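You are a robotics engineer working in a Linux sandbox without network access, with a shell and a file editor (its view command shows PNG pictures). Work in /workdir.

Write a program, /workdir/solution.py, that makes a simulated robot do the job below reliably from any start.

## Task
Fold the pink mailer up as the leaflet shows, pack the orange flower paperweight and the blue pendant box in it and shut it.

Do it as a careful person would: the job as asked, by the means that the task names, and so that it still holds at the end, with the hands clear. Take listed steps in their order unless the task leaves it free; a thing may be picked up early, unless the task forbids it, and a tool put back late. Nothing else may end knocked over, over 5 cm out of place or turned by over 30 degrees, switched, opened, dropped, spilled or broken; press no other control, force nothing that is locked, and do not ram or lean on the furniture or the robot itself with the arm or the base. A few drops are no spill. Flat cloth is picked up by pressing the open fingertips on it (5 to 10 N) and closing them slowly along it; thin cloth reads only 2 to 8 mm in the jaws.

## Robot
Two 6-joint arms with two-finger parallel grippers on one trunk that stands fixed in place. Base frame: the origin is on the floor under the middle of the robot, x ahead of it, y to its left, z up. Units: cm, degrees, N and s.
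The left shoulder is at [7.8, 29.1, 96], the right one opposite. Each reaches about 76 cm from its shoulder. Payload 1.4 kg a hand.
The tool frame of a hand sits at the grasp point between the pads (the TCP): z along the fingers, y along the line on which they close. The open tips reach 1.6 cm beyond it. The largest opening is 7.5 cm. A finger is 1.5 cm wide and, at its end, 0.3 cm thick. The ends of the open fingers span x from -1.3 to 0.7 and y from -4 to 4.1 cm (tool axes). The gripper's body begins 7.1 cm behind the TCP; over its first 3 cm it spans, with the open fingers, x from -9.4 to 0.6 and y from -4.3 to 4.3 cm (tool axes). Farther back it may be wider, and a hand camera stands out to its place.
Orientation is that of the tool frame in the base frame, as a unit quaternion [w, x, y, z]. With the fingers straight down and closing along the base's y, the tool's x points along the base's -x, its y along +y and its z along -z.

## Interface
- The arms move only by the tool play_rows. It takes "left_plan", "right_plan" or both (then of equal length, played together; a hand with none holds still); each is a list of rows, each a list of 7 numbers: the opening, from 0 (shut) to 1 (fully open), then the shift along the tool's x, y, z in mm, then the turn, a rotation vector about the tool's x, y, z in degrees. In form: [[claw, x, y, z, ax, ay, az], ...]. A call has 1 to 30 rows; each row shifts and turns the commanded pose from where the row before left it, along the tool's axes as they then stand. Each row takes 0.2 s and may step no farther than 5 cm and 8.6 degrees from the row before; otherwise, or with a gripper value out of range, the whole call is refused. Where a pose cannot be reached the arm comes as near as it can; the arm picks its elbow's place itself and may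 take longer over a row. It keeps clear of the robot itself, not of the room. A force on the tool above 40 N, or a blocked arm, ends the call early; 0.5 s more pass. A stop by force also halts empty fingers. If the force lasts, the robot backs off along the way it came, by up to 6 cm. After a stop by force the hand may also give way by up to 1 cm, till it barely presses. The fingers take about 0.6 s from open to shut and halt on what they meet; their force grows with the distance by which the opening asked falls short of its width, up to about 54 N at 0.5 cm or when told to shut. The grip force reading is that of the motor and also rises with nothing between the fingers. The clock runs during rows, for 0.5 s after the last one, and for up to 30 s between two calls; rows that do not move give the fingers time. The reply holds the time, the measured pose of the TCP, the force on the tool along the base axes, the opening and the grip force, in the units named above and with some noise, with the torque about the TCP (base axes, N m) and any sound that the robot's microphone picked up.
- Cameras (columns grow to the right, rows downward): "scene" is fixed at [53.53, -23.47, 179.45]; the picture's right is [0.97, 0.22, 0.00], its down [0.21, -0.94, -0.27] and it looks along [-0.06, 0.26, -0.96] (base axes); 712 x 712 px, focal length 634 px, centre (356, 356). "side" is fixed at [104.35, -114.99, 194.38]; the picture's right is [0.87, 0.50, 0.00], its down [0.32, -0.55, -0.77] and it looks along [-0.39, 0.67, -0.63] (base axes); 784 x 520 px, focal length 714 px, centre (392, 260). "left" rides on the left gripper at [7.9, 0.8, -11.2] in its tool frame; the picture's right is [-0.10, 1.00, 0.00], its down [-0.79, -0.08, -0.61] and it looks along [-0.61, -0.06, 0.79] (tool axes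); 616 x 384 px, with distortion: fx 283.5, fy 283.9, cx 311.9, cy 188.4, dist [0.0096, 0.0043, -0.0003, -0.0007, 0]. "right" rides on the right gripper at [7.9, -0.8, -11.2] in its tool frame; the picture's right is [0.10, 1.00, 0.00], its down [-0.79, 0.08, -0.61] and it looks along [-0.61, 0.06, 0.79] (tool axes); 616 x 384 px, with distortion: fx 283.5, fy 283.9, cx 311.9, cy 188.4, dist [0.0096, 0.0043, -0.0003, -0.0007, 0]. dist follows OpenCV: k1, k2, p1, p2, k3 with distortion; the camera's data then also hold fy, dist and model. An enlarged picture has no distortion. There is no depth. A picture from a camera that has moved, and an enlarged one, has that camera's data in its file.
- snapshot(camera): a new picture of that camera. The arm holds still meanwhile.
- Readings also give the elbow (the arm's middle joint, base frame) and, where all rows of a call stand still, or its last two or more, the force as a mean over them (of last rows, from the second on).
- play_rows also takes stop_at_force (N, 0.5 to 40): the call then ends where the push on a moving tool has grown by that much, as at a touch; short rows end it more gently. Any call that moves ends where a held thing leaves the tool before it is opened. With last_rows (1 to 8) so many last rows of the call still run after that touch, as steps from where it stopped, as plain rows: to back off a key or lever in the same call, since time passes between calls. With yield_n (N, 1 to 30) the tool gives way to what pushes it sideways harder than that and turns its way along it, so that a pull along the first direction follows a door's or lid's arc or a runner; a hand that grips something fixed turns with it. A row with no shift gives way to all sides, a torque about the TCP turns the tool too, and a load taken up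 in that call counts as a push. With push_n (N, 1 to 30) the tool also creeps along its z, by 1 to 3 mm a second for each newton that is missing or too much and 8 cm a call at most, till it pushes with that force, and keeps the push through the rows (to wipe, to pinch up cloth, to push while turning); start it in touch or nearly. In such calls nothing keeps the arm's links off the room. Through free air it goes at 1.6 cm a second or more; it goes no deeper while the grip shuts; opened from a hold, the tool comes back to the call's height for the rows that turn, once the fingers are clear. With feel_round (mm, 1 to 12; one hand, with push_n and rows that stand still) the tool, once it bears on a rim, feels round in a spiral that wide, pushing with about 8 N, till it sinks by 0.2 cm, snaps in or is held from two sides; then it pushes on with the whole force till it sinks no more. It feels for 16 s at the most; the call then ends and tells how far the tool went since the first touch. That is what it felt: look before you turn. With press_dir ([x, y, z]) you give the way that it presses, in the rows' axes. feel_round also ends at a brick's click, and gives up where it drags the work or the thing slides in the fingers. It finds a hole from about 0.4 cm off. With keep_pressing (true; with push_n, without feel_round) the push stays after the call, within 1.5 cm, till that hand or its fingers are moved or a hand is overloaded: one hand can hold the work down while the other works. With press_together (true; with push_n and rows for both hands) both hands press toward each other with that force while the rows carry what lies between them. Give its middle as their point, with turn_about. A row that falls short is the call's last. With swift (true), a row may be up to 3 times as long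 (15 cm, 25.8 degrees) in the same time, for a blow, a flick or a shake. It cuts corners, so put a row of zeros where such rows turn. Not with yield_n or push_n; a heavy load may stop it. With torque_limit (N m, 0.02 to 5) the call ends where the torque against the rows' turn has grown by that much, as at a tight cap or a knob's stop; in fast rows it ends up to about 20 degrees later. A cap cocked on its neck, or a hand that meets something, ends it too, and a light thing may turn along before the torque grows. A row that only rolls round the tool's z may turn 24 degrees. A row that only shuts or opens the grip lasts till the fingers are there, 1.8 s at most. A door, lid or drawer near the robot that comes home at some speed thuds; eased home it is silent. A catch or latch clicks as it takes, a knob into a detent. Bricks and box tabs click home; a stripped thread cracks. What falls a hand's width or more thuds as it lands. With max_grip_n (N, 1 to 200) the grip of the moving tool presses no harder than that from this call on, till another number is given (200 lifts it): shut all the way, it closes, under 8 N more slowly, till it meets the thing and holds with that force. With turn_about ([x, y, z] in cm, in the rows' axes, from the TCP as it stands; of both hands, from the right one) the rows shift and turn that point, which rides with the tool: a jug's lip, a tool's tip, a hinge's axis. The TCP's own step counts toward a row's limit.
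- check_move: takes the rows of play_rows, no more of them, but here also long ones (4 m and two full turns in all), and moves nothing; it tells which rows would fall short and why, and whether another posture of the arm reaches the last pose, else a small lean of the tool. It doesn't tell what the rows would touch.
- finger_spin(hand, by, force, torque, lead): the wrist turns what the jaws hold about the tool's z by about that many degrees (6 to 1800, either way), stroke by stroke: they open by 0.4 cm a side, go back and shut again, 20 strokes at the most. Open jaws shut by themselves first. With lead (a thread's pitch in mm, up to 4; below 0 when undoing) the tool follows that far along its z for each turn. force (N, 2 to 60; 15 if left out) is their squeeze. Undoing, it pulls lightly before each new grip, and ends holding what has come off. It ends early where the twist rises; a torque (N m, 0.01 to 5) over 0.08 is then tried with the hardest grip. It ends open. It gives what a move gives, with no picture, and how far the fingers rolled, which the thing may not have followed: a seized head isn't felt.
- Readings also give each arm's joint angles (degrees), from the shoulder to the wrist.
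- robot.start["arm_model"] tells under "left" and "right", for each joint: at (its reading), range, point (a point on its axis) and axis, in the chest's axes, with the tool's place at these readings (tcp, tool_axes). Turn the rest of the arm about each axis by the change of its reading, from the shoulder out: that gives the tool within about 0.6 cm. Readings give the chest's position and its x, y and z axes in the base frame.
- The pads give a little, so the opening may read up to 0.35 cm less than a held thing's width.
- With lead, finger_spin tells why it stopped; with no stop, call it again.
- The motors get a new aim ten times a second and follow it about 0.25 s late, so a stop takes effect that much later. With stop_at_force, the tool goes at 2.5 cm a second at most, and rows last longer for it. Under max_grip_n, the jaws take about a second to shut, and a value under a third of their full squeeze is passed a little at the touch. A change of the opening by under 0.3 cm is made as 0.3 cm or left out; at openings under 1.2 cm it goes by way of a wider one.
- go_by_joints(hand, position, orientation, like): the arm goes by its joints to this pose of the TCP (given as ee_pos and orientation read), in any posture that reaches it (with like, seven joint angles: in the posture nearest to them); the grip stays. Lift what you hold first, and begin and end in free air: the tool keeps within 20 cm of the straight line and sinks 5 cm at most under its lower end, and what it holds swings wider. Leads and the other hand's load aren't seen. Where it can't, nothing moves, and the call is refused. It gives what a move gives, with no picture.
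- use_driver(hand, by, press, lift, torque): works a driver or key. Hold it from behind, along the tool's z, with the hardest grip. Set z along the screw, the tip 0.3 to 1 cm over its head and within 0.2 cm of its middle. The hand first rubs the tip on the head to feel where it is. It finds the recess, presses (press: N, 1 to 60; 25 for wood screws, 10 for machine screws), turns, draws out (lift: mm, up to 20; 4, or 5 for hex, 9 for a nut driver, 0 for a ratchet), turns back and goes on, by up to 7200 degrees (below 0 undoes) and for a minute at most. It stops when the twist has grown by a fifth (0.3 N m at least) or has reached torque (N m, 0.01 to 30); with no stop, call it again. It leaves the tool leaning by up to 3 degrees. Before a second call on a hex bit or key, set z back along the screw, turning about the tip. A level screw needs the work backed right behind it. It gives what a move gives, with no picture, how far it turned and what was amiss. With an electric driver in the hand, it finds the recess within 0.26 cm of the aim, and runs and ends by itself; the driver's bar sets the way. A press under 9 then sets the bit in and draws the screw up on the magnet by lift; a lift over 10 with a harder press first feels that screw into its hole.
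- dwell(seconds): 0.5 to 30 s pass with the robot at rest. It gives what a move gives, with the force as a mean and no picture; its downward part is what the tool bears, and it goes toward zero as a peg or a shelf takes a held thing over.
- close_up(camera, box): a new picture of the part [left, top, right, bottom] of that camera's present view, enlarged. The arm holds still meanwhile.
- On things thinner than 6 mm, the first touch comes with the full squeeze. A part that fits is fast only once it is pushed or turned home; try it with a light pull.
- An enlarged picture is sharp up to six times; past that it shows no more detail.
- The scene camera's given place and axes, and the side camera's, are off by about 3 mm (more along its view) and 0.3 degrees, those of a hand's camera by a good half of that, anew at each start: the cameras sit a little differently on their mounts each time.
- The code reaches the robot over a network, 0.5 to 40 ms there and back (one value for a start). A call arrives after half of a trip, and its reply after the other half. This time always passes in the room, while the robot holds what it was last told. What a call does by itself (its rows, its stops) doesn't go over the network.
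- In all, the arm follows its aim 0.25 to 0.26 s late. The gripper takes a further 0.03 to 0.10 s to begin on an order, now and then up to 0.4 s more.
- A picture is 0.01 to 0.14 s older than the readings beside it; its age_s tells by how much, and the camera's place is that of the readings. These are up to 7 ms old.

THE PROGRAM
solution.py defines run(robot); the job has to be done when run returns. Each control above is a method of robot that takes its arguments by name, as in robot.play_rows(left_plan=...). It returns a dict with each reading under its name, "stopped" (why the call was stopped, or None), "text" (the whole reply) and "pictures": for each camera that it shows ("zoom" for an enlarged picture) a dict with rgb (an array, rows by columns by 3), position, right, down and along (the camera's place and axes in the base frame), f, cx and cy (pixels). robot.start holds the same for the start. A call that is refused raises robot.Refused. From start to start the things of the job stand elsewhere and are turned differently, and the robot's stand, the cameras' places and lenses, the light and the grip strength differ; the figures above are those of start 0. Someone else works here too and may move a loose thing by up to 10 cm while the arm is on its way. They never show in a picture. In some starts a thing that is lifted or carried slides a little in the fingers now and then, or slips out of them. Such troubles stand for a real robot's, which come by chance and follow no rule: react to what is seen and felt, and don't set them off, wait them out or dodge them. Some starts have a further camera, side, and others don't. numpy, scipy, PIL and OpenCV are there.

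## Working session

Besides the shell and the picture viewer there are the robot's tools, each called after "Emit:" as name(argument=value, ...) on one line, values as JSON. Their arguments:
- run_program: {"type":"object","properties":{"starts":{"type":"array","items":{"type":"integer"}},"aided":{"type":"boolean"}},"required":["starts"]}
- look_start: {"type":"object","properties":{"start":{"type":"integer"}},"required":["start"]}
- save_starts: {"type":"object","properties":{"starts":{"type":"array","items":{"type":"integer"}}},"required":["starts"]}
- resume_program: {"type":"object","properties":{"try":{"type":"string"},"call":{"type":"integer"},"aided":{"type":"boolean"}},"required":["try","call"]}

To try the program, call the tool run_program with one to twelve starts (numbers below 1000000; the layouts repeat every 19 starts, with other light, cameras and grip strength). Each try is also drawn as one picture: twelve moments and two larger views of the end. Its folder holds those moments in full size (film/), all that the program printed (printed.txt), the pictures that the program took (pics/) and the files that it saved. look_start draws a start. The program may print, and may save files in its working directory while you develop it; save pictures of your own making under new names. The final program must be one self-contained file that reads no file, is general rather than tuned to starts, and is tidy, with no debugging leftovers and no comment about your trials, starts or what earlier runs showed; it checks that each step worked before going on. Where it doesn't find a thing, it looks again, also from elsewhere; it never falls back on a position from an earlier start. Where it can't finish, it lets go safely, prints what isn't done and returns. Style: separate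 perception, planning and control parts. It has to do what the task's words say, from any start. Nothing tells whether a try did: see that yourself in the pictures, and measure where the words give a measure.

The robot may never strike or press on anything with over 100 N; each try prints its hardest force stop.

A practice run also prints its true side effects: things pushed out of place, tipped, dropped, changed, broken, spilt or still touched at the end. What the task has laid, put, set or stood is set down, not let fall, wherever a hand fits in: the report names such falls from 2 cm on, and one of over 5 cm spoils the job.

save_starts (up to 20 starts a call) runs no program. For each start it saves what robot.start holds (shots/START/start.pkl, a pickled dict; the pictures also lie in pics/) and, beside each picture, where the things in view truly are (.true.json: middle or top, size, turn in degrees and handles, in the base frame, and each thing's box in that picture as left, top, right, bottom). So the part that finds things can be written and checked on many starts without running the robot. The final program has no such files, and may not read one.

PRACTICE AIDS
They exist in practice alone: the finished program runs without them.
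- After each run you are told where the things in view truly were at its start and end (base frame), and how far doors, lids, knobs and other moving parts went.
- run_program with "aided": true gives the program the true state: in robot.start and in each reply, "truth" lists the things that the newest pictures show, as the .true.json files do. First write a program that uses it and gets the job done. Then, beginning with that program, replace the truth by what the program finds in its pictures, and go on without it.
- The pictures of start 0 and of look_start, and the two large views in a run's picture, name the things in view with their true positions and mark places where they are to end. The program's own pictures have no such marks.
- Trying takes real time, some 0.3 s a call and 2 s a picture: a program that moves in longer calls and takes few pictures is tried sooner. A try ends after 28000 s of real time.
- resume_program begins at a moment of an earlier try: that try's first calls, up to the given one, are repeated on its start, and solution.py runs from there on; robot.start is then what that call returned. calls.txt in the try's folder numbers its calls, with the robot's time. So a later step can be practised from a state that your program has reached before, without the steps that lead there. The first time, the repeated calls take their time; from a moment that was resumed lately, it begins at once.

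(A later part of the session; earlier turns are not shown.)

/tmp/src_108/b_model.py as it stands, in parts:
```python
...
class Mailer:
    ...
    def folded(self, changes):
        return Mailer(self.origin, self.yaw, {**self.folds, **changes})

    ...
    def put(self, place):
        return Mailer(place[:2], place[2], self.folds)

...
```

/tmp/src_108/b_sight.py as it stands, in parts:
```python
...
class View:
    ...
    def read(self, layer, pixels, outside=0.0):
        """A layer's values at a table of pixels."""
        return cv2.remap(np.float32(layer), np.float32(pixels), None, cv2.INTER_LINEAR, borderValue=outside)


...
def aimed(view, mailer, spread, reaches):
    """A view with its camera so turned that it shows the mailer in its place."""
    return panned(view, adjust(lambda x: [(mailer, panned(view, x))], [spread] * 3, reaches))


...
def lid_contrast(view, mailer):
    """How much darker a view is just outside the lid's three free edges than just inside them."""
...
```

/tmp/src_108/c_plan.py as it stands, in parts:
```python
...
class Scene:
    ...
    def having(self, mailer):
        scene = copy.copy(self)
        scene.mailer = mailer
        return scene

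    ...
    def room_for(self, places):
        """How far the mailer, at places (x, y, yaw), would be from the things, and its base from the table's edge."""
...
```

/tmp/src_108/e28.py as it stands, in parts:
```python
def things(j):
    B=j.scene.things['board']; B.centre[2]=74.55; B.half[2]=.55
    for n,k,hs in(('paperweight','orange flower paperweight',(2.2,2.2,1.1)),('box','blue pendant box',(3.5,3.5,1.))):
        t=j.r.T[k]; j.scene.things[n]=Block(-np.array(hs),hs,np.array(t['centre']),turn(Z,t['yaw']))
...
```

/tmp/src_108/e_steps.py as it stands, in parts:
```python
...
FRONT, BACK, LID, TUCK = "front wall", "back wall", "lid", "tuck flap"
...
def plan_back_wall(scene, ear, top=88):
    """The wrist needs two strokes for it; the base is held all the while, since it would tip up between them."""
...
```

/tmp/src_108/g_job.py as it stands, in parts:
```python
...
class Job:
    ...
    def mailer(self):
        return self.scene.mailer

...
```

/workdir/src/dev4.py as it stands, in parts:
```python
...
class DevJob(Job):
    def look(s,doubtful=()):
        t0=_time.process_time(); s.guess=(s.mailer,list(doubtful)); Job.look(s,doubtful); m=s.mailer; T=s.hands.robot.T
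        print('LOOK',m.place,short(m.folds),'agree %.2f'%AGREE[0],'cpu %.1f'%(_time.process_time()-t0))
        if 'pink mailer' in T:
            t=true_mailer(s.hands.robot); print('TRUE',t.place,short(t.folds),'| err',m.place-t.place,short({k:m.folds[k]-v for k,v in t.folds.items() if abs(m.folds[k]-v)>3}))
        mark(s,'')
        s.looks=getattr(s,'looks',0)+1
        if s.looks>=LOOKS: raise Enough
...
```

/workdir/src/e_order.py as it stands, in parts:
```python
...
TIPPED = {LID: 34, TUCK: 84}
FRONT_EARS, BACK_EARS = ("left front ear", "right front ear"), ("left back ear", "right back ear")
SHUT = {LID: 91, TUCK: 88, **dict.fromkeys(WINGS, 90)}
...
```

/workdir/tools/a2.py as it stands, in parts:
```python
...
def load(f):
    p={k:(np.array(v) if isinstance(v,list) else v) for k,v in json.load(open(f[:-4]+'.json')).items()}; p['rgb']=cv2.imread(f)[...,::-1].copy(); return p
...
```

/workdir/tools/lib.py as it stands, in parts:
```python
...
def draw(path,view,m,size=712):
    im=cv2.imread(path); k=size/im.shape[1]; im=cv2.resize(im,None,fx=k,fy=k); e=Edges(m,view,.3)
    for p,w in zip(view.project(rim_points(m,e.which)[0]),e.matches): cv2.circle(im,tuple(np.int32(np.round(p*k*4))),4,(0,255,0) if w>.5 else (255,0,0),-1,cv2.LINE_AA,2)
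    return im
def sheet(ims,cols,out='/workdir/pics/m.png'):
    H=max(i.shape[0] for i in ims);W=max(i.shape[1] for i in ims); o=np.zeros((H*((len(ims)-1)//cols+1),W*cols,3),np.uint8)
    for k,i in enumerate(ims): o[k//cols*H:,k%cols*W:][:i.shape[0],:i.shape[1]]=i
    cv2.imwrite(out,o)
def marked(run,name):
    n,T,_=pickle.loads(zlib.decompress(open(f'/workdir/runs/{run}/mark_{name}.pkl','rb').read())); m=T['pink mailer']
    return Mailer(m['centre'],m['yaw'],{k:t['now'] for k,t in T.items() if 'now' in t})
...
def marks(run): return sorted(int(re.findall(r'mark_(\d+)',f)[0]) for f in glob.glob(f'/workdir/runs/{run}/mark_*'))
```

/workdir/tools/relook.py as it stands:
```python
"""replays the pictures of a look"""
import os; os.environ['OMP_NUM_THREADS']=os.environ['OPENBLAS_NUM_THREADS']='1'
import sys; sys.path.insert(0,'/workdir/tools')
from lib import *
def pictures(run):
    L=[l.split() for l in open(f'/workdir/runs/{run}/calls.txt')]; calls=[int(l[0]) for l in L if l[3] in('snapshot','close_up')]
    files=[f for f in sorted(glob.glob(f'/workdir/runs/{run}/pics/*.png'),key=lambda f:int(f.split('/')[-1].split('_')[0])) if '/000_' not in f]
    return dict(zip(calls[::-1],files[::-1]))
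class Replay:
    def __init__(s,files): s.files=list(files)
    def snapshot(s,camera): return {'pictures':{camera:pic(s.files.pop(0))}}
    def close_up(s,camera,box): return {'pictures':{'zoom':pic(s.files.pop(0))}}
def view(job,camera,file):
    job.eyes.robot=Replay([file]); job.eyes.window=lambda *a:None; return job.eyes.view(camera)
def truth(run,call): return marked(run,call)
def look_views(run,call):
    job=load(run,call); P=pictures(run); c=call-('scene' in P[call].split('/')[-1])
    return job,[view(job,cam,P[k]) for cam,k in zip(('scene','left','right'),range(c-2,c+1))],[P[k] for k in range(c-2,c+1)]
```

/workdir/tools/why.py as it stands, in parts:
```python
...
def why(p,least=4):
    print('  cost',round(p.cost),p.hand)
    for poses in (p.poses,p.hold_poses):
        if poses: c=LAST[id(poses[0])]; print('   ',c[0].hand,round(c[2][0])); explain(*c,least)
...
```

```bash
cd /workdir; ./py 500 <<'EOF'
from relook import *
data=[]
for run in sorted(glob.glob('/workdir/runs/108_start*')):
    run=os.path.basename(run); mk=marks(run)[-1]; t=marked(run,mk)
    if t.folds[LID]<60: continue
    job,views,files=look_views(run,mk); m=job.mailer
    views=[views[0]]+[aimed(v,m,0.5,(0.8,0.5,0.3)) for v in views[1:]]
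    data.append((run,t,m,views,files))
    A=range(83,95)
    print(run,'true L %.1f BW %.1f seen L %.1f BW %.1f'%(t.folds[LID],t.folds[BACK],m.folds[LID],m.folds[BACK]))
    for v in views: print('    ',' '.join('%5.2f'%lid_contrast(v,m.folded({LID:a})) for a in A))
pickle.dump([(r,t.place,t.folds,m.place,m.folds,f) for r,t,m,v,f in data],open('/tmp/lid108.pkl','wb'))
run,t,m,views,files=[d for d in data if '128' in d[0]][0]
sheet([draw(f,v,m,640) for f,v in zip(files,views)],3)
EOF
mkdir -p /tmp/keep108; python3 - <<'EOF'
import pickle,shutil,os
for r,*_,files in pickle.load(open('/tmp/lid108.pkl','rb')):
    for f in files:
        for e in ('.png','.json'): shutil.copy(f[:-4]+e,f'/tmp/keep108/{r}_{os.path.basename(f)[:-4]}{e}')
EOF
```

```text
108_start114 true L 91.5 BW 91.2 seen L 91.0 BW 91.2
      0.06  0.08  0.12  0.23  0.28  0.33  0.64  0.82  0.63  0.55  0.44  0.57
      0.10  0.04 -0.02 -0.10 -0.17 -0.13  0.07  0.35  0.60  0.57  0.49  0.41
     -0.07 -0.07 -0.08 -0.07 -0.00  0.11  0.18  0.36  0.47  0.49  0.39  0.20
108_start118 true L 91.0 BW 91.1 seen L 90.0 BW 91.2
      0.13  0.23  0.35  0.35  0.41  0.52  0.75  0.84  0.77  0.59  0.47  0.53
      0.06  0.02 -0.06 -0.13 -0.08  0.01  0.22  0.57  0.65  0.61  0.47  0.33
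     -0.03 -0.02  0.01  0.05  0.10  0.15  0.17  0.18  0.15  0.11  0.09  0.08
108_start120 true L 91.3 BW 91.2 seen L 90.0 BW 91.5
      0.57  0.68  0.75  0.79  0.55  0.73  0.86  0.84  0.72  0.70  0.87  0.88
      0.11  0.03 -0.12 -0.18 -0.07  0.12  0.33  0.60  0.59  0.55  0.40  0.31
     -0.08 -0.07 -0.06 -0.03  0.02  0.09  0.16  0.20  0.19  0.16  0.14  0.13
108_start122 true L 90.9 BW 91.2 seen L 90.0 BW 91.6
     -0.01 -0.07  0.24  0.34  0.43  0.68  0.83  0.77  0.73  0.72  0.70  0.65
     -0.05 -0.04 -0.04  0.01  0.04  0.22  0.66  0.78  0.78  0.69  0.53  0.33
      0.03 -0.02 -0.05 -0.08 -0.01  0.09  0.28  0.40  0.31  0.25  0.22  0.09
108_start124 true L 91.4 BW 91.2 seen L 92.0 BW 92.4
     -0.16 -0.19 -0.24 -0.34 -0.30  0.04  0.19  0.33  0.21  0.55  0.47  0.32
     -0.07 -0.05 -0.10 -0.23 -0.15  0.02 -0.00  0.39  0.62  0.58  0.34  0.21
     -0.04 -0.04 -0.05 -0.06  0.02  0.21  0.33  0.44  0.45  0.34  0.20  0.12
108_start125 true L 90.8 BW 91.1 seen L 90.0 BW 91.4
      0.25  0.34  0.44  0.62  0.62  0.66  0.87  0.83  0.70  0.78  0.87  0.81
      0.09  0.02 -0.13 -0.13  0.04  0.19  0.43  0.72  0.63  0.55  0.34  0.26
      0.02  0.03  0.04  0.06  0.07  0.08  0.09  0.08  0.05  0.02  0.01  0.02
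108_start126 true L 91.4 BW 91.1 seen L 92.0 BW 91.2
      0.16  0.35  0.40  0.50  0.69  0.80  0.78  0.74  0.72  0.72  0.73  0.75
      0.06  0.04 -0.01 -0.06 -0.17 -0.19  0.05  0.21  0.50  0.58  0.59  0.52
     -0.06 -0.08 -0.06 -0.07 -0.06  0.02  0.11  0.39  0.56  0.58  0.41  0.23
108_start127 true L 91.0 BW 91.1 seen L 91.0 BW 92.0
      0.66  0.66  0.62  0.53  0.41  0.40  0.46  0.53  0.64  0.78  0.71  0.50
     -0.05 -0.07 -0.03 -0.06  0.05  0.46  0.71  0.78  0.84  0.54  0.12  0.02
     -0.03 -0.05 -0.07 -0.08 -0.04  0.08  0.23  0.26  0.24  0.18  0.15  0.15
108_start128 true L 86.9 BW 90.2 seen L 89.0 BW 90.3
      0.07  0.17  0.40  0.56  0.49  0.58  0.66  0.57  0.49  0.46  0.45  0.43
      0.21  0.22  0.27  0.45  0.76  0.82  0.77  0.69  0.49  0.26  0.13  0.03
      0.02  0.02  0.03  0.06  0.11  0.15  0.15  0.14  0.03 -0.04 -0.07 -0.09
108_start130 true L 91.3 BW 91.1 seen L 90.0 BW 91.7
      0.15 -0.08 -0.12  0.13  0.24  0.37  0.73  0.80  0.75  0.72  0.70  0.68
     -0.04 -0.03 -0.06 -0.11 -0.14  0.03  0.37  0.65  0.64  0.61  0.52  0.43
     -0.08 -0.10 -0.10 -0.11 -0.08 -0.01  0.25  0.50  0.54  0.41  0.23  0.14
108_start98 true L 90.1 BW 91.2 seen L 90.0 BW 92.0
     -0.18 -0.10  0.26  0.48  0.41  0.46  0.54  0.84  0.78  0.53  0.76  0.85
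     -0.01  0.02 -0.01 -0.02  0.06  0.48  0.82  0.79  0.60  0.38  0.29  0.28
     -0.06 -0.06 -0.01  0.04  0.15  0.23  0.34  0.32  0.28  0.12  0.10  0.07
```

View /workdir/pics/m.png

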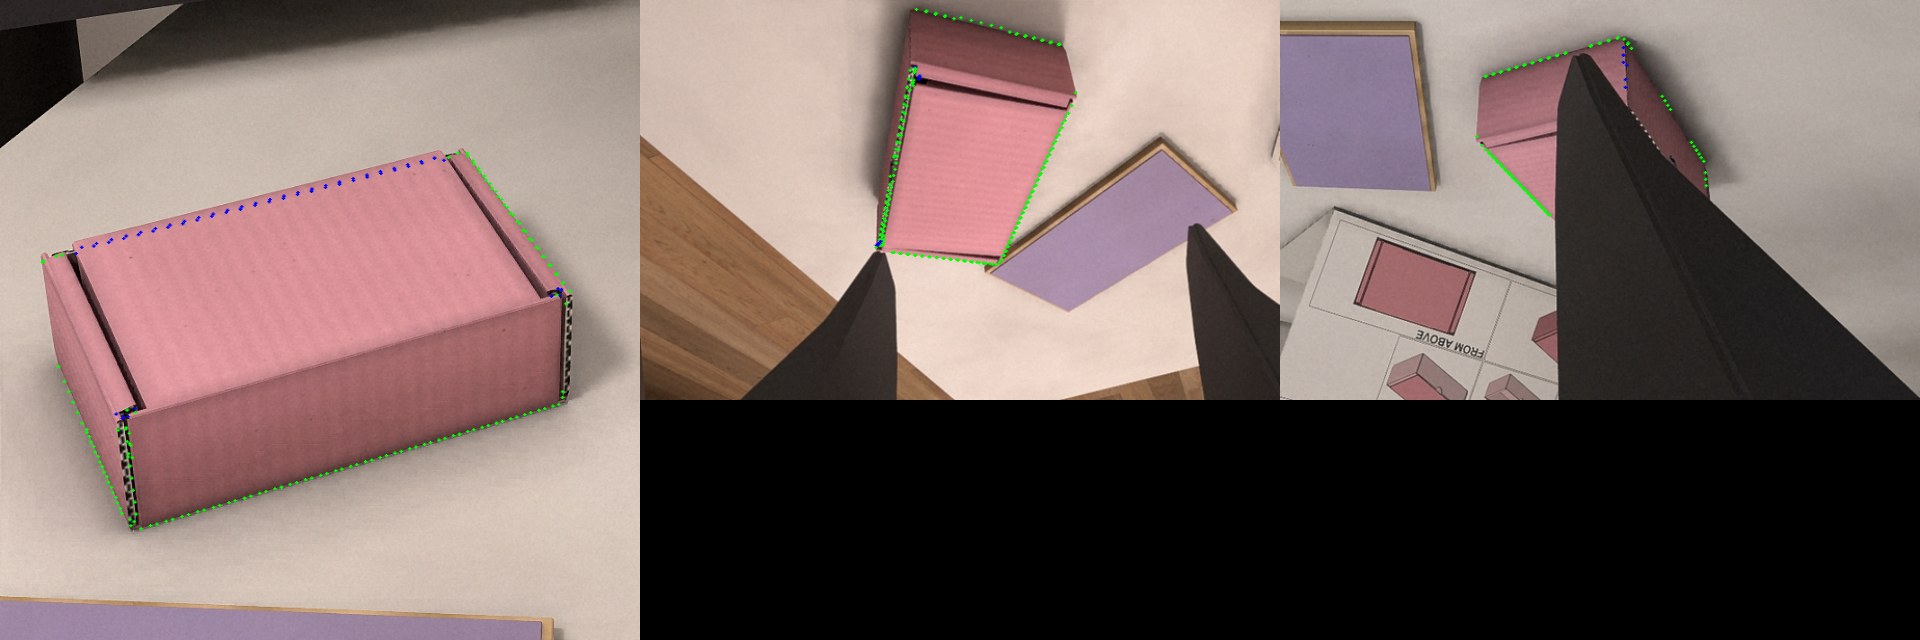

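```bash
cd /workdir; grep -v '^ *$' runs/108_start129/printed.txt | grep -v '^LOOK\|in_place' | sed 's/| err.*//' | cut -c1-170 | tail -70; cat tools/why.py
```

```text
MARK 135  stage 3 t 0 real 517
   plan_move (array([ 26.31,  16.64, -57.12]), 'left', np.float64(0.3), [array([ 3.  , -4.94,  3.29])]) cpu 3.2
TRUE [ 26.7  16.8 -56. ] FW=93 RFE=-40 LFE=-40 
MARK 149  stage 3 t 0 real 549
   plan_move (array([ 25.84,  17.06, -79.55]), 'left', np.float64(8.6), [array([-11.5 ,  -0.  ,   0.52]), array([17.  , -0.  ,  0.38])]) cpu 5.5
TRUE [ 26.9  16.8 -74. ] FW=93 RFE=-40 LFE=-40 
MARK 159  stage 3 t 0 real 581
   plan_move (array([ 28.57,  16.21, -93.29]), 'left', np.float64(6.7), [array([-17.  ,   0.  ,   0.47]), array([17. , -0. ,  0.3])]) cpu 5.6
TRUE [ 28.6  16.2 -89. ] FW=93 RFE=-40 LFE=-40 
MARK 169  stage 3 t 0 real 619
   find_place [ 29.08  14.96 -93.12] cpu 54.2
  move to [ 29.08  14.96 -93.12]
  plan left 106
TRUE [ 28.6  17.2 -89. ] FW=93 RFE=-40 RBE=17 LFE=-40 
MARK 184  stage 3 t 0 real 749
STEP fold up the back wall call 184
   find_place [ 25.86  17.53 -78.64] cpu 151.1
  move to [ 25.86  17.53 -78.64]
   plan_move (array([ 25.86,  17.53, -78.64]), 'left', np.float64(6.4), [array([-17.  ,  -0.  ,   0.46]), array([17. ,  0. ,  0.3])]) cpu 5.2
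TRUE [ 27.5  17.6 -83. ] FW=93 RFE=-40 RBE=17 LFE=-40 
MARK 194  stage 3 t 0 real 1028
   plan_move (array([ 25.86,  17.53, -78.64]), 'left', np.float64(6.4), [array([-17.  ,  -0.  ,   0.36]), array([17. ,  0. ,  0.3])]) cpu 5.3
TRUE [ 27.4  17.7 -83. ] FW=93 RFE=-40 RBE=17 LFE=-40 
MARK 204  stage 3 t 0 real 1057
   find_place [ 25.86  17.53 -78.64] cpu 178.4
  move to [ 25.86  17.53 -78.64]
Trying to fold up the back wall: the arms can't get at it
TRUE [ 27.4  17.7 -83. ] FW=93 RFE=-40 RBE=17 LFE=-40 
MARK 208  stage 3 t 0 real 1320
STEP fold up the back wall call 208
   find_place [ 25.86  17.53 -78.64] cpu 183.4
  move to [ 25.86  17.53 -78.64]
   find_place [ 25.86  17.53 -78.64] cpu 170.2
  move to [ 25.86  17.53 -78.64]
Trying to fold up the back wall: the arms can't get at it
TRUE [ 27.4  17.7 -83. ] FW=93 RFE=-40 RBE=17 LFE=-40 
MARK 212  stage 3 t 0 real 1836
STEP fold up the back wall call 212
   find_place [ 25.95  17.66 -78.78] cpu 132.8
  move to [ 25.95  17.66 -78.78]
   find_place [ 25.86  17.53 -78.64] cpu 162.9
  move to [ 25.86  17.53 -78.64]
Trying to fold up the back wall: the arms can't get at it
TRUE [ 27.4  17.7 -83. ] FW=93 RFE=-40 RBE=17 LFE=-40 
MARK 216  stage 3 t 0 real 2260
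STEP fold up the back wall call 216
   find_place [ 25.86  17.53 -78.64] cpu 168.7
  move to [ 25.86  17.53 -78.64]
   find_place [ 25.86  17.53 -78.64] cpu 161.1
  move to [ 25.86  17.53 -78.64]
Trying to fold up the back wall: the arms can't get at it
TRUE [ 27.4  17.7 -83. ] FW=93 RFE=-40 RBE=17 LFE=-40 
MARK 220  stage 3 t 0 real 2691
STEP fold up the back wall call 220
   find_place [ 25.95  17.66 -78.78] cpu 155.4
  move to [ 25.95  17.66 -78.78]
   find_place [ 25.86  17.53 -78.64] cpu 151.3
  move to [ 25.86  17.53 -78.64]
Trying to fold up the back wall: the arms can't get at it
TRUE [ 27.4  17.7 -83. ] FW=93 RFE=-40 RBE=17 LFE=-40 
MARK 224  stage 3 t 0 real 3028
STEP fold up the back wall call 224
   find_place [ 25.86  17.53 -78.64] cpu 144.8
  move to [ 25.86  17.53 -78.64]
   find_place [ 25.86  17.53 -78.64] cpu 136.6
  move to [ 25.86  17.53 -78.64]
Trying to fold up the back wall: the arms can't get at it
TRUE [ 27.4  17.7 -83. ] FW=93 RFE=-40 RBE=17 LFE=-40 
MARK 228  stage 3 t 0 real 3336
STUCK failed to fold up the back wall
"""explains plan costs: from why import *"""
from dry import *
NAMES=['upper']*4+['fore']*7+['wrist']*4+['palm']*11+['stalk']*3+['cam']+['fing%d'%i for i in range(15)]*2
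_best=Course.best; LAST={}
def best(self,other=None,start=None):
    r=_best(self,other,start); LAST[id(r[1][0])]=(self,other,r); return r
Course.best=best
_init=Course.__init__
def init(self,scene,*a,**k): _init(self,scene,*a,**k); self.scene=scene
Course.__init__=init
def explain(course,other,r,least=4):
    sc,hand=course.scene,course.hand
    for k,(s,p,b) in enumerate(zip(course.stations,r[1],r[2])):
        q,spare=inverse(hand,p.tip,p.R); sent=sc.misreadings[hand].reading(p.tip,p.R); sent=sent+give(hand,sent,s.strain); near=np.minimum(.12*FROM_TIP,1)
        R={'reach/j%d'%(1+np.minimum(q-JOINT_RANGE[:,0],JOINT_RANGE[:,1]-q).argmin()):(spare-7)/5,'sentj%d'%(1+np.minimum(sent-JOINT_RANGE[:,0],JOINT_RANGE[:,1]-sent).argmin()):(to_limits(sent)-3)/2,'trunk':trunk_clearance(b[0]),'senttrunk':trunk_clearance(b[1])+.5}
        for n,blk in sc.things.items():
            g=blk.distance(b[0])-RADII-near; g=np.where(FROM_TIP<8,9,g) if n in s.touching else g; R[n+':'+NAMES[g.argmin()]]=g.min()
        for n,d in {'table':b[0][:,2]-TABLE,**(s.mailer or sc.mailer).distances(b[0])}.items():
            d=np.where(FROM_TIP<7,9,d) if n in s.touching else d; g=np.where(FROM_TIP<(2 if s.touching else 0),9,(d-RADII)/np.maximum(near,.3)-.6); R[n+':'+NAMES[g.argmin()]]=g.min()
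        if other is not None and not s.alone: R['arms']=arm_clearance(b,other).min()
        like=float(s.liking(p.R[None])[0]); worst=sorted(R.items(),key=lambda x:x[1])[:2]
        if like+sum(tightness(v) for _,v in worst)>least: print(f'    {hand[0]}{k} like {like:.0f}',*[f'{n}={v:.1f}' for n,v in worst if v<1.5])
def why(p,least=4):
    print('  cost',round(p.cost),p.hand)
    for poses in (p.poses,p.hold_poses):
        if poses: c=LAST[id(poses[0])]; print('   ',c[0].hand,round(c[2][0])); explain(*c,least)
def bare(place,folds): return Scene(Mailer(place[:2],place[2],folds),{},Block((-200,-200,-99),(200,200,199)))
F0={FRONT:90,'left front ear':-30,'right front ear':-30,'left back ear':15}
F1={**F0,BACK:42,'left back ear':27,'left inner wall':20,'right inner wall':20}
EARS={f'{s} {e} ear':90 for s in SIDE for e in('front','back')}
F2={**F1,**EARS}
F3={**F2,BACK:90,**dict(zip(side_flap('right'),ROLLED))}
F4={**F3,**dict(zip(side_flap('left'),ROLLED))}
```

View /workdir/runs/108_start129/film.png

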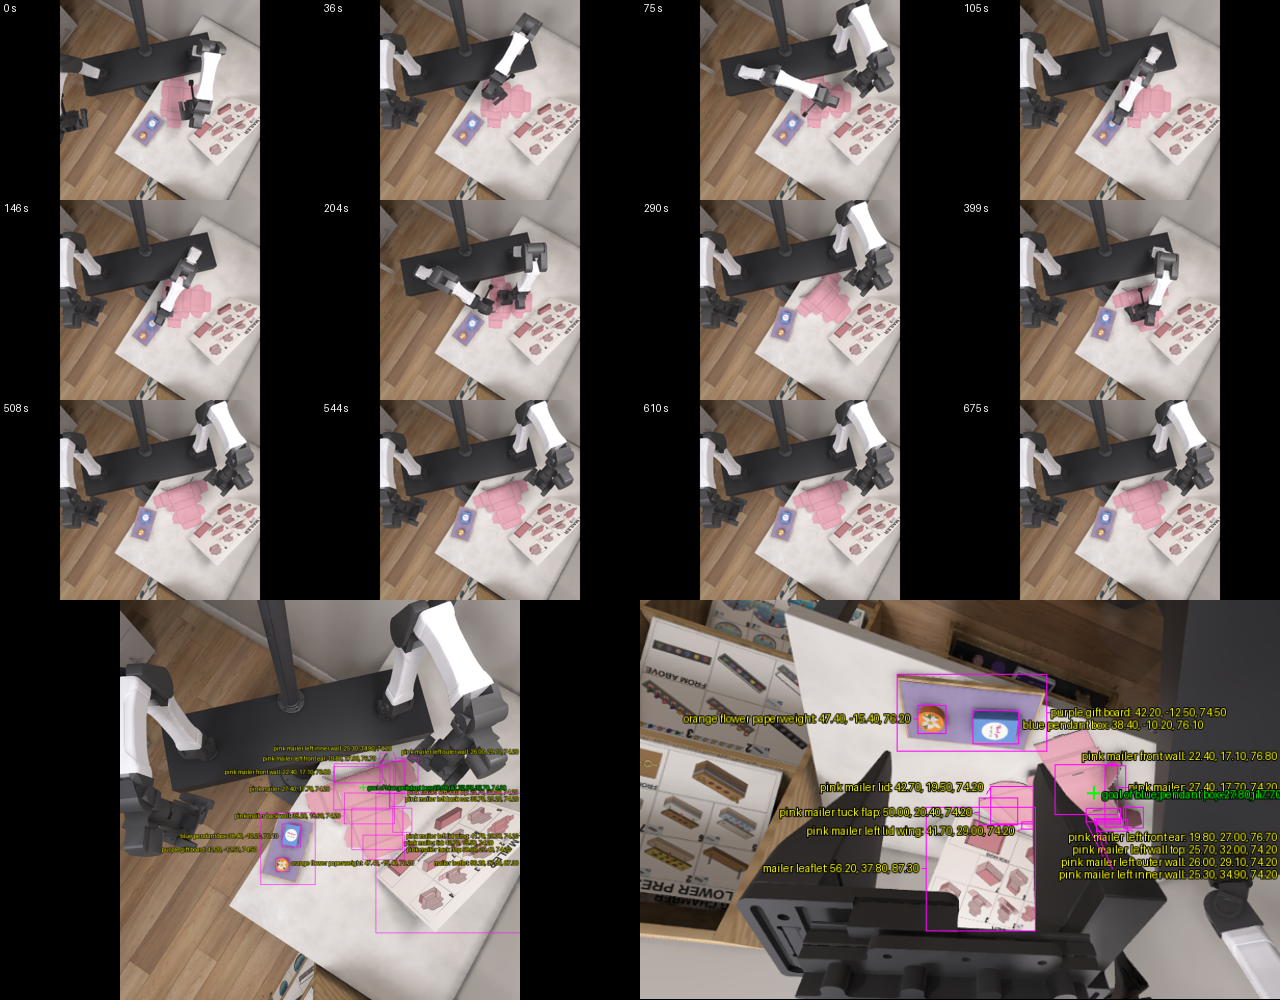

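```bash
cd /workdir; sed -n '1,/^def grasp_options/p' src/e_move.py; sed -n '/^class Scene/,/^class Station/p' src/c_plan.py
```

```text
# ============================================================================ planning: looking, moving the mailer, packing

HAND_CAMERA, HAND_SIGHT = np.array([7.9, 0, -11.2]) - TIP, np.array([-0.38, 0, 0.92])  # the sight line passes above the fingers
PRESS_SPOTS = {"base": (0, 0), LID: (0, 15.5), FRONT: (0, -7.7), "left outer wall": (-11.5, 0), "right outer wall": (11.5, 0),
               "left inner wall": (-17, 0), "right inner wall": (17, 0)}
SEATS = {BOX: (-2.9, 0.3), WEIGHT: (3.3, 0.3)}
DRAG_PRESS = 8
CARRYING = 7.2  # the height of a carried thing's foot


def plan_viewpoint(scene, hand, target, distance):
    """A pose from which a hand's camera looks steeply down on a point."""
    place = lambda R: target - R @ (HAND_CAMERA + distance * HAND_SIGHT)
    liking = lambda R: (angle_between(R @ HAND_SIGHT, -Z) / 6) ** 2
    return plan_alone(scene, hand, [Station(place, liking, FULL_GAP)])


def plan_tour(scene, hand, count=7):
    """Poses, as unlike each other as can be, from which a hand's camera sees the flat blank."""
    R = ATTITUDES[angle_between(ATTITUDES @ HAND_SIGHT, -Z) < 48]
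    tips = scene.mailer.at(0, 3) + np.random.default_rng(0).uniform(-5, 5, (len(R), 3)) * [1, 1, 0] - R @ (HAND_CAMERA + 28 * HAND_SIGHT)
    q, spare = inverse(hand, tips, R)
    room = scene.clearance(arm_balls(hand, q, FULL_GAP), other=RESTING[OTHER[hand]])
    q = q[(spare > 9) & (room > 2.5) & (tips[:, 2] > TABLE + 8)]
    postures = [REST]
    while len(postures) <= min(count, len(q)):
        postures.append(q[np.linalg.norm(q[:, None] - postures, axis=-1).min(1).argmax()])
    return [Pose(*forward(hand, posture), FULL_GAP) for posture in sorted(postures[1:], key=lambda posture: -posture[5])]


def stride(a, b):
    """How far the mailer's parts go between two places."""
    return np.linalg.norm((np.asarray(a) - b) * [1, 1, 0.3], axis=-1)


def plan_path(scene, goal):
    """Places that lead the mailer to a goal, round the other things."""
    start = scene.mailer.place
    goal = np.r_[goal[:2], start[2] + wrap(goal[2] - start[2])]
    knots, chance = np.linspace(start, goal, 4), np.random.default_rng(0)
    for spread in (1, 0.6, 0.4, 0.25, 0.15):
        detours = chance.normal(0, spread, (2, 120, 3)) * [6, 7, 18]
        options = np.repeat(knots[:, None], 121, 1)
        options[1:3, 1:] += (detours + detours[0] * 1.2) / 1.6
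        paths = np.concatenate([*np.linspace(options[:-1], options[1:], 8, endpoint=False, axis=1), options[-1:]])
        room = scene.room_for(paths)
        need = np.minimum(np.minimum(room[0] + 0.4 * stride(paths, start), room[-1] + 0.4 * stride(paths, goal)), 2)
        cost = stride(paths[1:], paths[:-1]).sum(0) + 3 * np.maximum(need - room, 0).sum(0) + np.maximum(30 - paths[12, :, 0], 0)
        best = (cost + 60 * np.maximum(np.minimum(need, 0.3) - room, 0).max(0)).argmin()
        knots = options[:, best]
    return paths[:, best]


def first_leg(path, longest):
    gone = np.cumsum(np.r_[0, stride(path[1:], path[:-1])])
    length = gone[-1] / np.ceil(gone[-1] / longest)
    return np.array([np.interp(np.linspace(0, length, 5), gone, values) for values in path.T]).T


def plan_drag(scene, places):
    """Both hands press on parts of the mailer that lie flat, well apart, and slide it through places."""
    states, courses = [scene.mailer.put(place) for place in places], {hand: [] for hand in SIDE}
    for panel, spot in PRESS_SPOTS.items():
        points = np.array([state.at(*spot, CARD) for state in states])
        if scene.table.distance(points).max() < -2 and scene.mailer.on(panel, *spot)[2] < TABLE + 1.3:
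            stations = [Station(on_face(points[0], Z, 2.5), upright(35), touching=tuple(PANELS))]
            stations += [Station(on_face(point, Z), upright(70), 0, state, tuple(PANELS), steady=3).straining(-DRAG_PRESS * Z) for point, state in zip(points, states)]
            for hand in SIDE:
                course = Course(scene, hand, stations, keep=200)
                courses[hand].append((course.best(None, REST), course, np.array(spot)))
    pairs = []
    for (left_cost, left_poses, left_balls), _, left_spot in courses["left"]:
        for (right_cost, *_), course, right_spot in courses["right"]:
            span = np.linalg.norm(left_spot - right_spot)
            if span > 14 and (states[2].at(*left_spot) - states[2].at(*right_spot))[1] > 0:
                pairs.append((left_cost + 200 / span, right_cost, left_poses, left_balls, course))
    plans = [Plan(np.inf, "left", [])]
    for cost, right_cost, poses, balls, course in sorted(pairs, key=lambda pair: pair[0] + pair[1]):
        if cost + right_cost < cheapest(plans).cost:
            right_cost, right_poses, _ = course.best(balls, REST)
            plans.append(Plan(cost + right_cost, "left", poses, hold_poses=right_poses))
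    return cheapest(plans)


def plan_shift(scene, places):
    """One hand takes the mailer through places by its front wall."""
    mailer, plans = scene.mailer, []
    for u in (-3, 3):
        hold = pinching(mailer, FRONT, [(u, -8.3)], [])[0]
        stations = hold.stations + [Station(state.on(FRONT, u, -8.3), whichever, CARD, state, (FRONT,), steady=30, turned=turn(Z, state.yaw - mailer.yaw))
                                    for state in map(mailer.put, places[1:])]
        plans += [plan_alone(scene, hand, stations, hold.attitudes) for hand in SIDE]
    return cheapest(plans)


def plan_pull_out(scene):
    """One hand stops the leaflet, whose stand rests on the blank, while the other slides the blank from under it."""
    mailer, leaflet = scene.mailer, scene.things["leaflet"]
    rim, (along, inward, up) = rim_points(mailer, slice(None))[0], leaflet.axes.T
    foot, away = leaflet.centre - leaflet.axes @ (leaflet.half * [0, 1, 1]), -np.cross(Z, along)
    caught = rim[leaflet.distance(rim + Z).argmin()]
    ways = turn(Z, np.arange(-45, 46, 15)) @ away
    places = mailer.place + (max((foot - caught) @ away, 0) + 4) * ways / (ways @ away)[:, None]
    end = places[(np.minimum(scene.without("leaflet").room_for(places), 1.5) + 2 * ways @ away).argmax()]
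    holds = []
    for beside, height in ((0, 4), (0, 9), (6, 6), (-6, 6)):
        point = foot + along * np.clip((caught - foot) @ along + beside, -19, 19) + height * up
        holds.append(Hold([Station(on_face(point, -inward, gap), whichever, touching=("leaflet",), steady=30) for gap in (3, 0.1)], press=0))
    states, plans = [mailer.put(place) for place in np.linspace(mailer.place, end, 3)], []
    for (rank, spot), hand in product(enumerate([(0, 0), (6, 0), (-6, 0), (11.5, 0), (-11.5, 0)]), SIDE):
        stations = [Station(on_face(state.at(*spot, CARD), Z, height), upright(60), PRESS_GAP, state, tuple(PANELS), -press * Z, 30)
                    for state, height, press in [(mailer, 2.5, 0)] + [(state, 0, 2 * DRAG_PRESS) for state in states]]
        plans.append(plan_with_help(scene, hand, stations, holds, LEVEL_JAWS))
        plans[-1].cost, plans[-1].end = plans[-1].cost + 3 * rank, end
        if plans[-1].cost < EASY:
            break
    return cheapest(plans)


def plan_move(scene, goal):
    """The next leg of the mailer's way to a place: by its front wall if that stands and can be reached, else by pressing on it."""
    plans, path = [], plan_path(scene, goal)
    for longest in (16, 8, 4) if scene.room_for(path).min() > 1 else (9, 4):
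        places = first_leg(path, longest)
        for planner in (plan_shift, plan_drag) if scene.mailer.folds[FRONT] > 60 else (plan_drag,):
            plans.append(planner(scene, places))
            plans[-1].end = places[-1]
            if plans[-1].cost < FAIR:
                return plans[-1]
    return cheapest(plans)


LEANS = np.arange(-60, 61, 4)
BESIDE_FINGERS = ("board", "base", BOX, WEIGHT, *(name for name in PANELS if name.startswith(("left", "right")) and "wing" not in name))


def grasp_options(scene, hand, foot, yaws, gap, short, tips=(0,)):
class Scene:
    """What the arms have to keep clear of."""

    def __init__(self, mailer, things, table=None):
        self.mailer, self.things, self.table = mailer, things, table
        self.misreadings = {hand: Misreading(hand) for hand in SIDE}
        self.misses = []  # the poses in which the jaws have missed an item

    def having(self, mailer):
        scene = copy.copy(self)
        scene.mailer = mailer
        return scene

    def without(self, name):
        scene = copy.copy(self)
        scene.things = {other: block for other, block in self.things.items() if other != name}
        return scene

    def distance(self, points):
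        """How far points are from the table, the mailer and the things."""
        things = [block.distance(points) for block in self.things.values()]
        return np.min([points[..., 2] - TABLE, *self.mailer.distances(points).values(), *things], 0)

    def room_for(self, places):
        """How far the mailer, at places (x, y, yaw), would be from the things, and its base from the table's edge."""
        mailer, places = self.mailer, np.asarray(places, float)
        if 30 < mailer.folds["back wall"] < 48:  # the sloping lid gives way upward
            mailer = mailer.folded({"back wall": 48})
        origins, axes = np.insert(places[..., None, :2], 2, TABLE, -1), transpose(turn(Z, places[..., 2]))
        rim = origins + (rim_points(mailer, slice(None, None, 7))[0] - mailer.origin) @ mailer.axes @ axes
        base = origins + PANELS["base"][3] @ axes
        outside = [block for block in self.things.values() if np.linalg.norm(block.centre - mailer.origin) > WALL_U]
        return np.min([-self.table.distance(base).max(-1)] + [BEAM.distance(rim).min(-1)] + [block.room_beside(rim).min(-1) for block in outside], 0)

    def clearance(self, balls, mailer=None, touching=(), other=None):
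        """Spare room of arm postures, in cm beyond what is needed."""
        room, near_tip = trunk_clearance(balls)[..., None], np.minimum(0.12 * FROM_TIP, 1)
        for name, block in self.things.items():
            gaps = block.distance(balls) - RADII - near_tip
            room = np.minimum(room, np.where(FROM_TIP < 8, 9, gaps) if name in touching else gaps)
        gaps = balls[..., 2] - TABLE
        for name, distance in (mailer or self.mailer).distances(balls).items():
            gaps = np.minimum(gaps, np.where(FROM_TIP < 7, 9, distance) if name in touching else distance)
        gaps = (gaps - RADII) / np.maximum(near_tip, 0.3) - 0.6
        room = np.minimum(room, np.where(FROM_TIP < (2 if touching else 0), 9, gaps)).min(-1)
        return room if other is None else np.minimum(room, arm_clearance(balls, other))


def trunk_clearance(balls):
    shoulders = np.where(np.arange(len(RADII)) < len(UPPER_BALLS) + len(FORE_BALLS), np.inf, LEFT_SHOULDER.distance(np.abs(balls)))
    return (np.min([BEAM.distance(balls), MAST.distance(balls), shoulders], 0) - RADII)[..., 2:].min(-1) - 2


def arm_clearance(balls, other):
    """Spare room between postures of one arm and one or more of the other."""
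    other = other.reshape(-1, 3)
    other = np.c_[other, np.resize(RADII, len(other))]
    other = np.float32(other[np.unique(np.round(other / 0.6), axis=0, return_index=True)[1]])
    near, far = np.float32(balls - other[0, :3]).reshape(-1, 3), other[:, :3] - other[0, :3]
    near, far = np.c_[near, (near**2).sum(1), np.ones_like(near[:, 0])], np.c_[-2 * far, np.ones_like(far[:, 0]), (far**2).sum(1)]
    gaps = [(np.sqrt(np.abs(near[first:first + 256] @ far.T)) - other[:, 3]).min(1) for first in range(0, len(near), 256)]
    return (np.concatenate(gaps).reshape(balls.shape[:-1]) - RADII).min(-1) - 1.3


def tightness(room):
    return np.where(room < 0, 40 - 20 * room, 0) + 1.5 * np.maximum(2 - room, 0) ** 2


class Station:
```

```bash
cd /workdir; grep -v '^ *$' runs/108_start129/printed.txt | grep -v '^LOOK\|in_place' | sed 's/| err.*//' | cut -c1-150 | head -36; ./py 500 <<'EOF'
from why import *
run='108_start129'
for m in marks(run)[:13]:
    n,T,_=pickle.loads(zlib.decompress(open(f'/workdir/runs/{run}/mark_{m}.pkl','rb').read()))
    print(m,*[(k[:6],T[k]['centre'][:2],T[k]['yaw']) for k in ('purple gift board','mailer leaflet','pink mailer') if k in T])
job=load(run,208); sc=job.scene
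print({k:(b.centre.round(1),b.half.round(1)) for k,b in sc.things.items()})
for place in (sc.mailer.place,(25.86,17.53,-78.64)):
    s=sc.having(sc.mailer.put(place)); print(place,'room',sc.room_for(place))
    why(plan_back_wall(s,'right back ear'))
EOF
for d in runs/*_start{15,34,53,72,91,110}; do [ -f $d/printed.txt ] && echo $d && python3 tools/brief.py $(basename $d) 2>/dev/null | grep -i "back" | cut -c1-200| head -4; done
```

```text
STAGE find the things
   calibrate 0.9 cpu 12.1
TRUE [ 30.5  13.3 -18. ]  
MARK 58  stage 0 t 0 real 137
STAGE free the blank
STAGE fold up the front wall
STEP raise the edge of the front wall call 58
  plan left 0
TRUE [ 30.6  13.9 -18. ] FW=20 
MARK 73  stage 2 t 0 real 180
STEP raise the edge of the front wall call 73
  plan left 0
TRUE [ 30.7  14.3 -17. ] FW=35 
MARK 88  stage 2 t 0 real 222
STEP fold up the front wall call 88
  plan right 9
TRUE [ 31.1  13.9 -17. ] FW=95 RFE=-40 LFE=-40 
MARK 123  stage 2 t 0 real 302
STAGE fold up the back wall
STEP raise the edge of a back ear call 123
   find_place [ 28.57  16.21 -93.29] cpu 78.4
  move to [ 28.57  16.21 -93.29]
   plan_move (array([ 26.43,  15.18, -34.34]), 'left', np.float64(0.3), [array([ 3.  , -4.85,  3.29])]) cpu 3.2
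TRUE [ 27.   15.8 -32. ] FW=93 RFE=-40 LFE=-40 
MARK 135  stage 3 t 0 real 517
   plan_move (array([ 26.31,  16.64, -57.12]), 'left', np.float64(0.3), [array([ 3.  , -4.94,  3.29])]) cpu 3.2
TRUE [ 26.7  16.8 -56. ] FW=93 RFE=-40 LFE=-40 
MARK 149  stage 3 t 0 real 549
   plan_move (array([ 25.84,  17.06, -79.55]), 'left', np.float64(8.6), [array([-11.5 ,  -0.  ,   0.52]), array([17.  , -0.  ,  0.38])]) cpu 5.5
TRUE [ 26.9  16.8 -74. ] FW=93 RFE=-40 LFE=-40 
MARK 159  stage 3 t 0 real 581
   plan_move (array([ 28.57,  16.21, -93.29]), 'left', np.float64(6.7), [array([-17.  ,   0.  ,   0.47]), array([17. , -0. ,  0.3])]) cpu 5.6
TRUE [ 28.6  16.2 -89. ] FW=93 RFE=-40 LFE=-40 
MARK 169  stage 3 t 0 real 619
   find_place [ 29.08  14.96 -93.12] cpu 54.2
  move to [ 29.08  14.96 -93.12]
58 ('purple', [46.1, -10.1], 39.0) ('mailer', [56.2, 37.8], -60.0) ('pink m', [30.5, 13.3], -18.0)
73 ('purple', [46.1, -10.1], 39.0) ('mailer', [56.2, 37.8], -60.0) ('pink m', [30.6, 13.9], -18.0)
88 ('purple', [46.1, -10.1], 39.0) ('mailer', [56.2, 37.8], -60.0) ('pink m', [30.7, 14.3], -17.0)
123 ('purple', [46.1, -10.1], 39.0) ('mailer', [56.2, 37.8], -60.0) ('pink m', [31.1, 13.9], -17.0)
135 ('purple', [46.1, -10.1], 39.0) ('mailer', [56.2, 37.8], -60.0) ('pink m', [27.0, 15.8], -32.0)
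149 ('purple', [46.1, -10.1], 39.0) ('mailer', [56.2, 37.8], -60.0) ('pink m', [26.7, 16.8], -56.0)
159 ('purple', [42.2, -12.5], 60.0) ('mailer', [56.2, 37.8], -60.0) ('pink m', [26.9, 16.8], -74.0)
169 ('purple', [42.2, -12.5], 60.0) ('mailer', [56.2, 37.8], -60.0) ('pink m', [28.6, 16.2], -89.0)
184 ('purple', [42.2, -12.5], 60.0) ('mailer', [56.2, 37.8], -60.0) ('pink m', [28.6, 17.2], -89.0)
194 ('purple', [42.2, -12.5], 60.0) ('mailer', [56.2, 37.8], -60.0) ('pink m', [27.5, 17.6], -83.0)
204 ('purple', [42.2, -12.5], 60.0) ('mailer', [56.2, 37.8], -60.0) ('pink m', [27.4, 17.7], -83.0)
208 ('purple', [42.2, -12.5], 60.0) ('mailer', [56.2, 37.8], -60.0) ('pink m', [27.4, 17.7], -83.0)
212 ('purple', [42.2, -12.5], 60.0) ('mailer', [56.2, 37.8], -60.0) ('pink m', [27.4, 17.7], -83.0)
{'leaflet': (array([63.7, 41.7, 81.2]), array([21. , 12.5, 15.5])), 'wall': (array([ -8.6,  75.5, 134. ]), array([15., 45., 60.])), 'board': (array([ 41.7, -12.6,  74.6]), array([11. ,  6.5,  0.6])), 'blue pendant box': (array([ 37.9, -10.3,  76.1]), array([2.5, 3.5, 1. ])), 'orange flower paperweight': (array([ 46.8, -15.5,  76.2]), array([2.2, 2.2, 1.1]))}
[ 27.13  17.56 -83.52] room 0.39295820501063355
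  cost 125 right
    right 11
    r13 like 0 right lid wing:palm=0.6 senttrunk=0.7
    r14 like 0 senttrunk=0.3 table:cam=0.5
    left 113
    l5 like 0 left lid wing:wrist=0.5 lid:wrist=0.9
    l6 like 0 left lid wing:palm=-0.6 lid:palm=-0.5
    l7 like 0 left lid wing:palm=-0.6 lid:palm=-0.5
(25.86, 17.53, -78.64) room 1.193904141057619
  cost 113 right
    right 11
    r14 like 0 table:cam=0.5 right lid wing:palm=0.6
    left 101
    l1 like 0 left front ear:fing11=0.5 front wall:fing8=0.9
    l2 like 0 left front ear:fing11=0.5 front wall:fing8=0.9
    l3 like 0 left front ear:fing11=0.5 front wall:fing8=0.9
    l4 like 0 left front ear:fing11=0.5 front wall:fing8=0.9
    l5 like 0 left front ear:fing11=0.5 left lid wing:wrist=0.5
    l6 like 0 left lid wing:palm=-0.6 senttrunk=-0.5
    l7 like 0 left lid wing:palm=-0.6 senttrunk=-0.5
runs/083_start15
lift left back ear mv [ 26. 15. -86.] (shift0.9) => 26.4,27.3,28 #195
lift left back ear mv [ 26. 15. -86.] (shift0.9) => 26.4,27.3,28 #443
lift left back ear mv [ 26. 15. -86.] (shift0.9) => 26.4,27.3,28 #690
fold the back wall to 52 degrees mv [ 26. 18. -102.] (drag7.4) => 26.5,17.6,-99 #790
runs/088_start34
raise the edge of a back ear @131 mv [ 28.34 15.19 -85.96] (shift0.3) => 26.9,16.8,-44 #143
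back wall @180 mv [ 28.34 15.19 -85.96] [r56] !!the left hand missed the card => 28.7,15.9,-82 #193
back wall @193 mv [ 28.34 15.19 -85.96] [r56] => 28.8,16.2,-80 RBE=29 BW=32 #223
back wall @223 mv [ 32 21 -86] (shift0.1) => 32.5,20.8,-86 #235
runs/094_start53
raise the edge of a back ear @179 mv [ 29.15 16.41 -85.85] (shift0.3) => 26.5,15.8,-59 #192
back wall @218 mv [ 31.02 17.74 -96.51] (shift4.9) => 30.8,17.9,-96 #232
right back ear @392 [r7] => 33.2,23.2,-74 RBE=89 #422
left back ear @422 mv [ 33 23 -66] (shift0.1) => 33.1,23.1,-66 #436
runs/097_start72
raise the edge of a back ear @113 mv [ 29.28 15.31 -92.5 ] (shift0.2) => 29.0,14.5,-54 #125
back wall @164 mv [ 29.94 14.88 -92.3 ] [l43] => 28.7,14.3,-95 LBE=31 BW=33 #197
back wall @197 [l26] => 28.4,14.2,-95 BW=43 #222
right back ear @363 mv [ 41 17 -82] (shift0.1) => 40.8,16.9,-82 #375
runs/104_start91
raise the edge of a back ear @121 mv [ 28.34 15.19 -85.96] (shift0.3) => 25.5,17.7,-45 #133
back wall @160 mv [ 28.34 15.19 -85.96] [r59] => 28.2,16.1,-83 RBE=30 BW=33 #193
back wall @193 mv [ 34 24 -86] (shift1.1) => 34.3,23.7,-86 #207
right back ear @342 [r6] => 40.7,19.8,-81 RBE=92 #371
runs/106_start110
raise the edge of a back ear @123 mv [ 28.65 16.76 -95.36] (shift0.3) => 26.7,17.3,-60 #136
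back wall @176 mv [ 30.16 13.93 -99.47] (shift0.8) => 30.2,13.9,-99 #190
back wall @225 [l28] => 29.3,13.7,-102 BW=36 #248
back wall @248 mv [ 36 21 -70] (shift0.3) => 31.4,21.5,-94 #261
```

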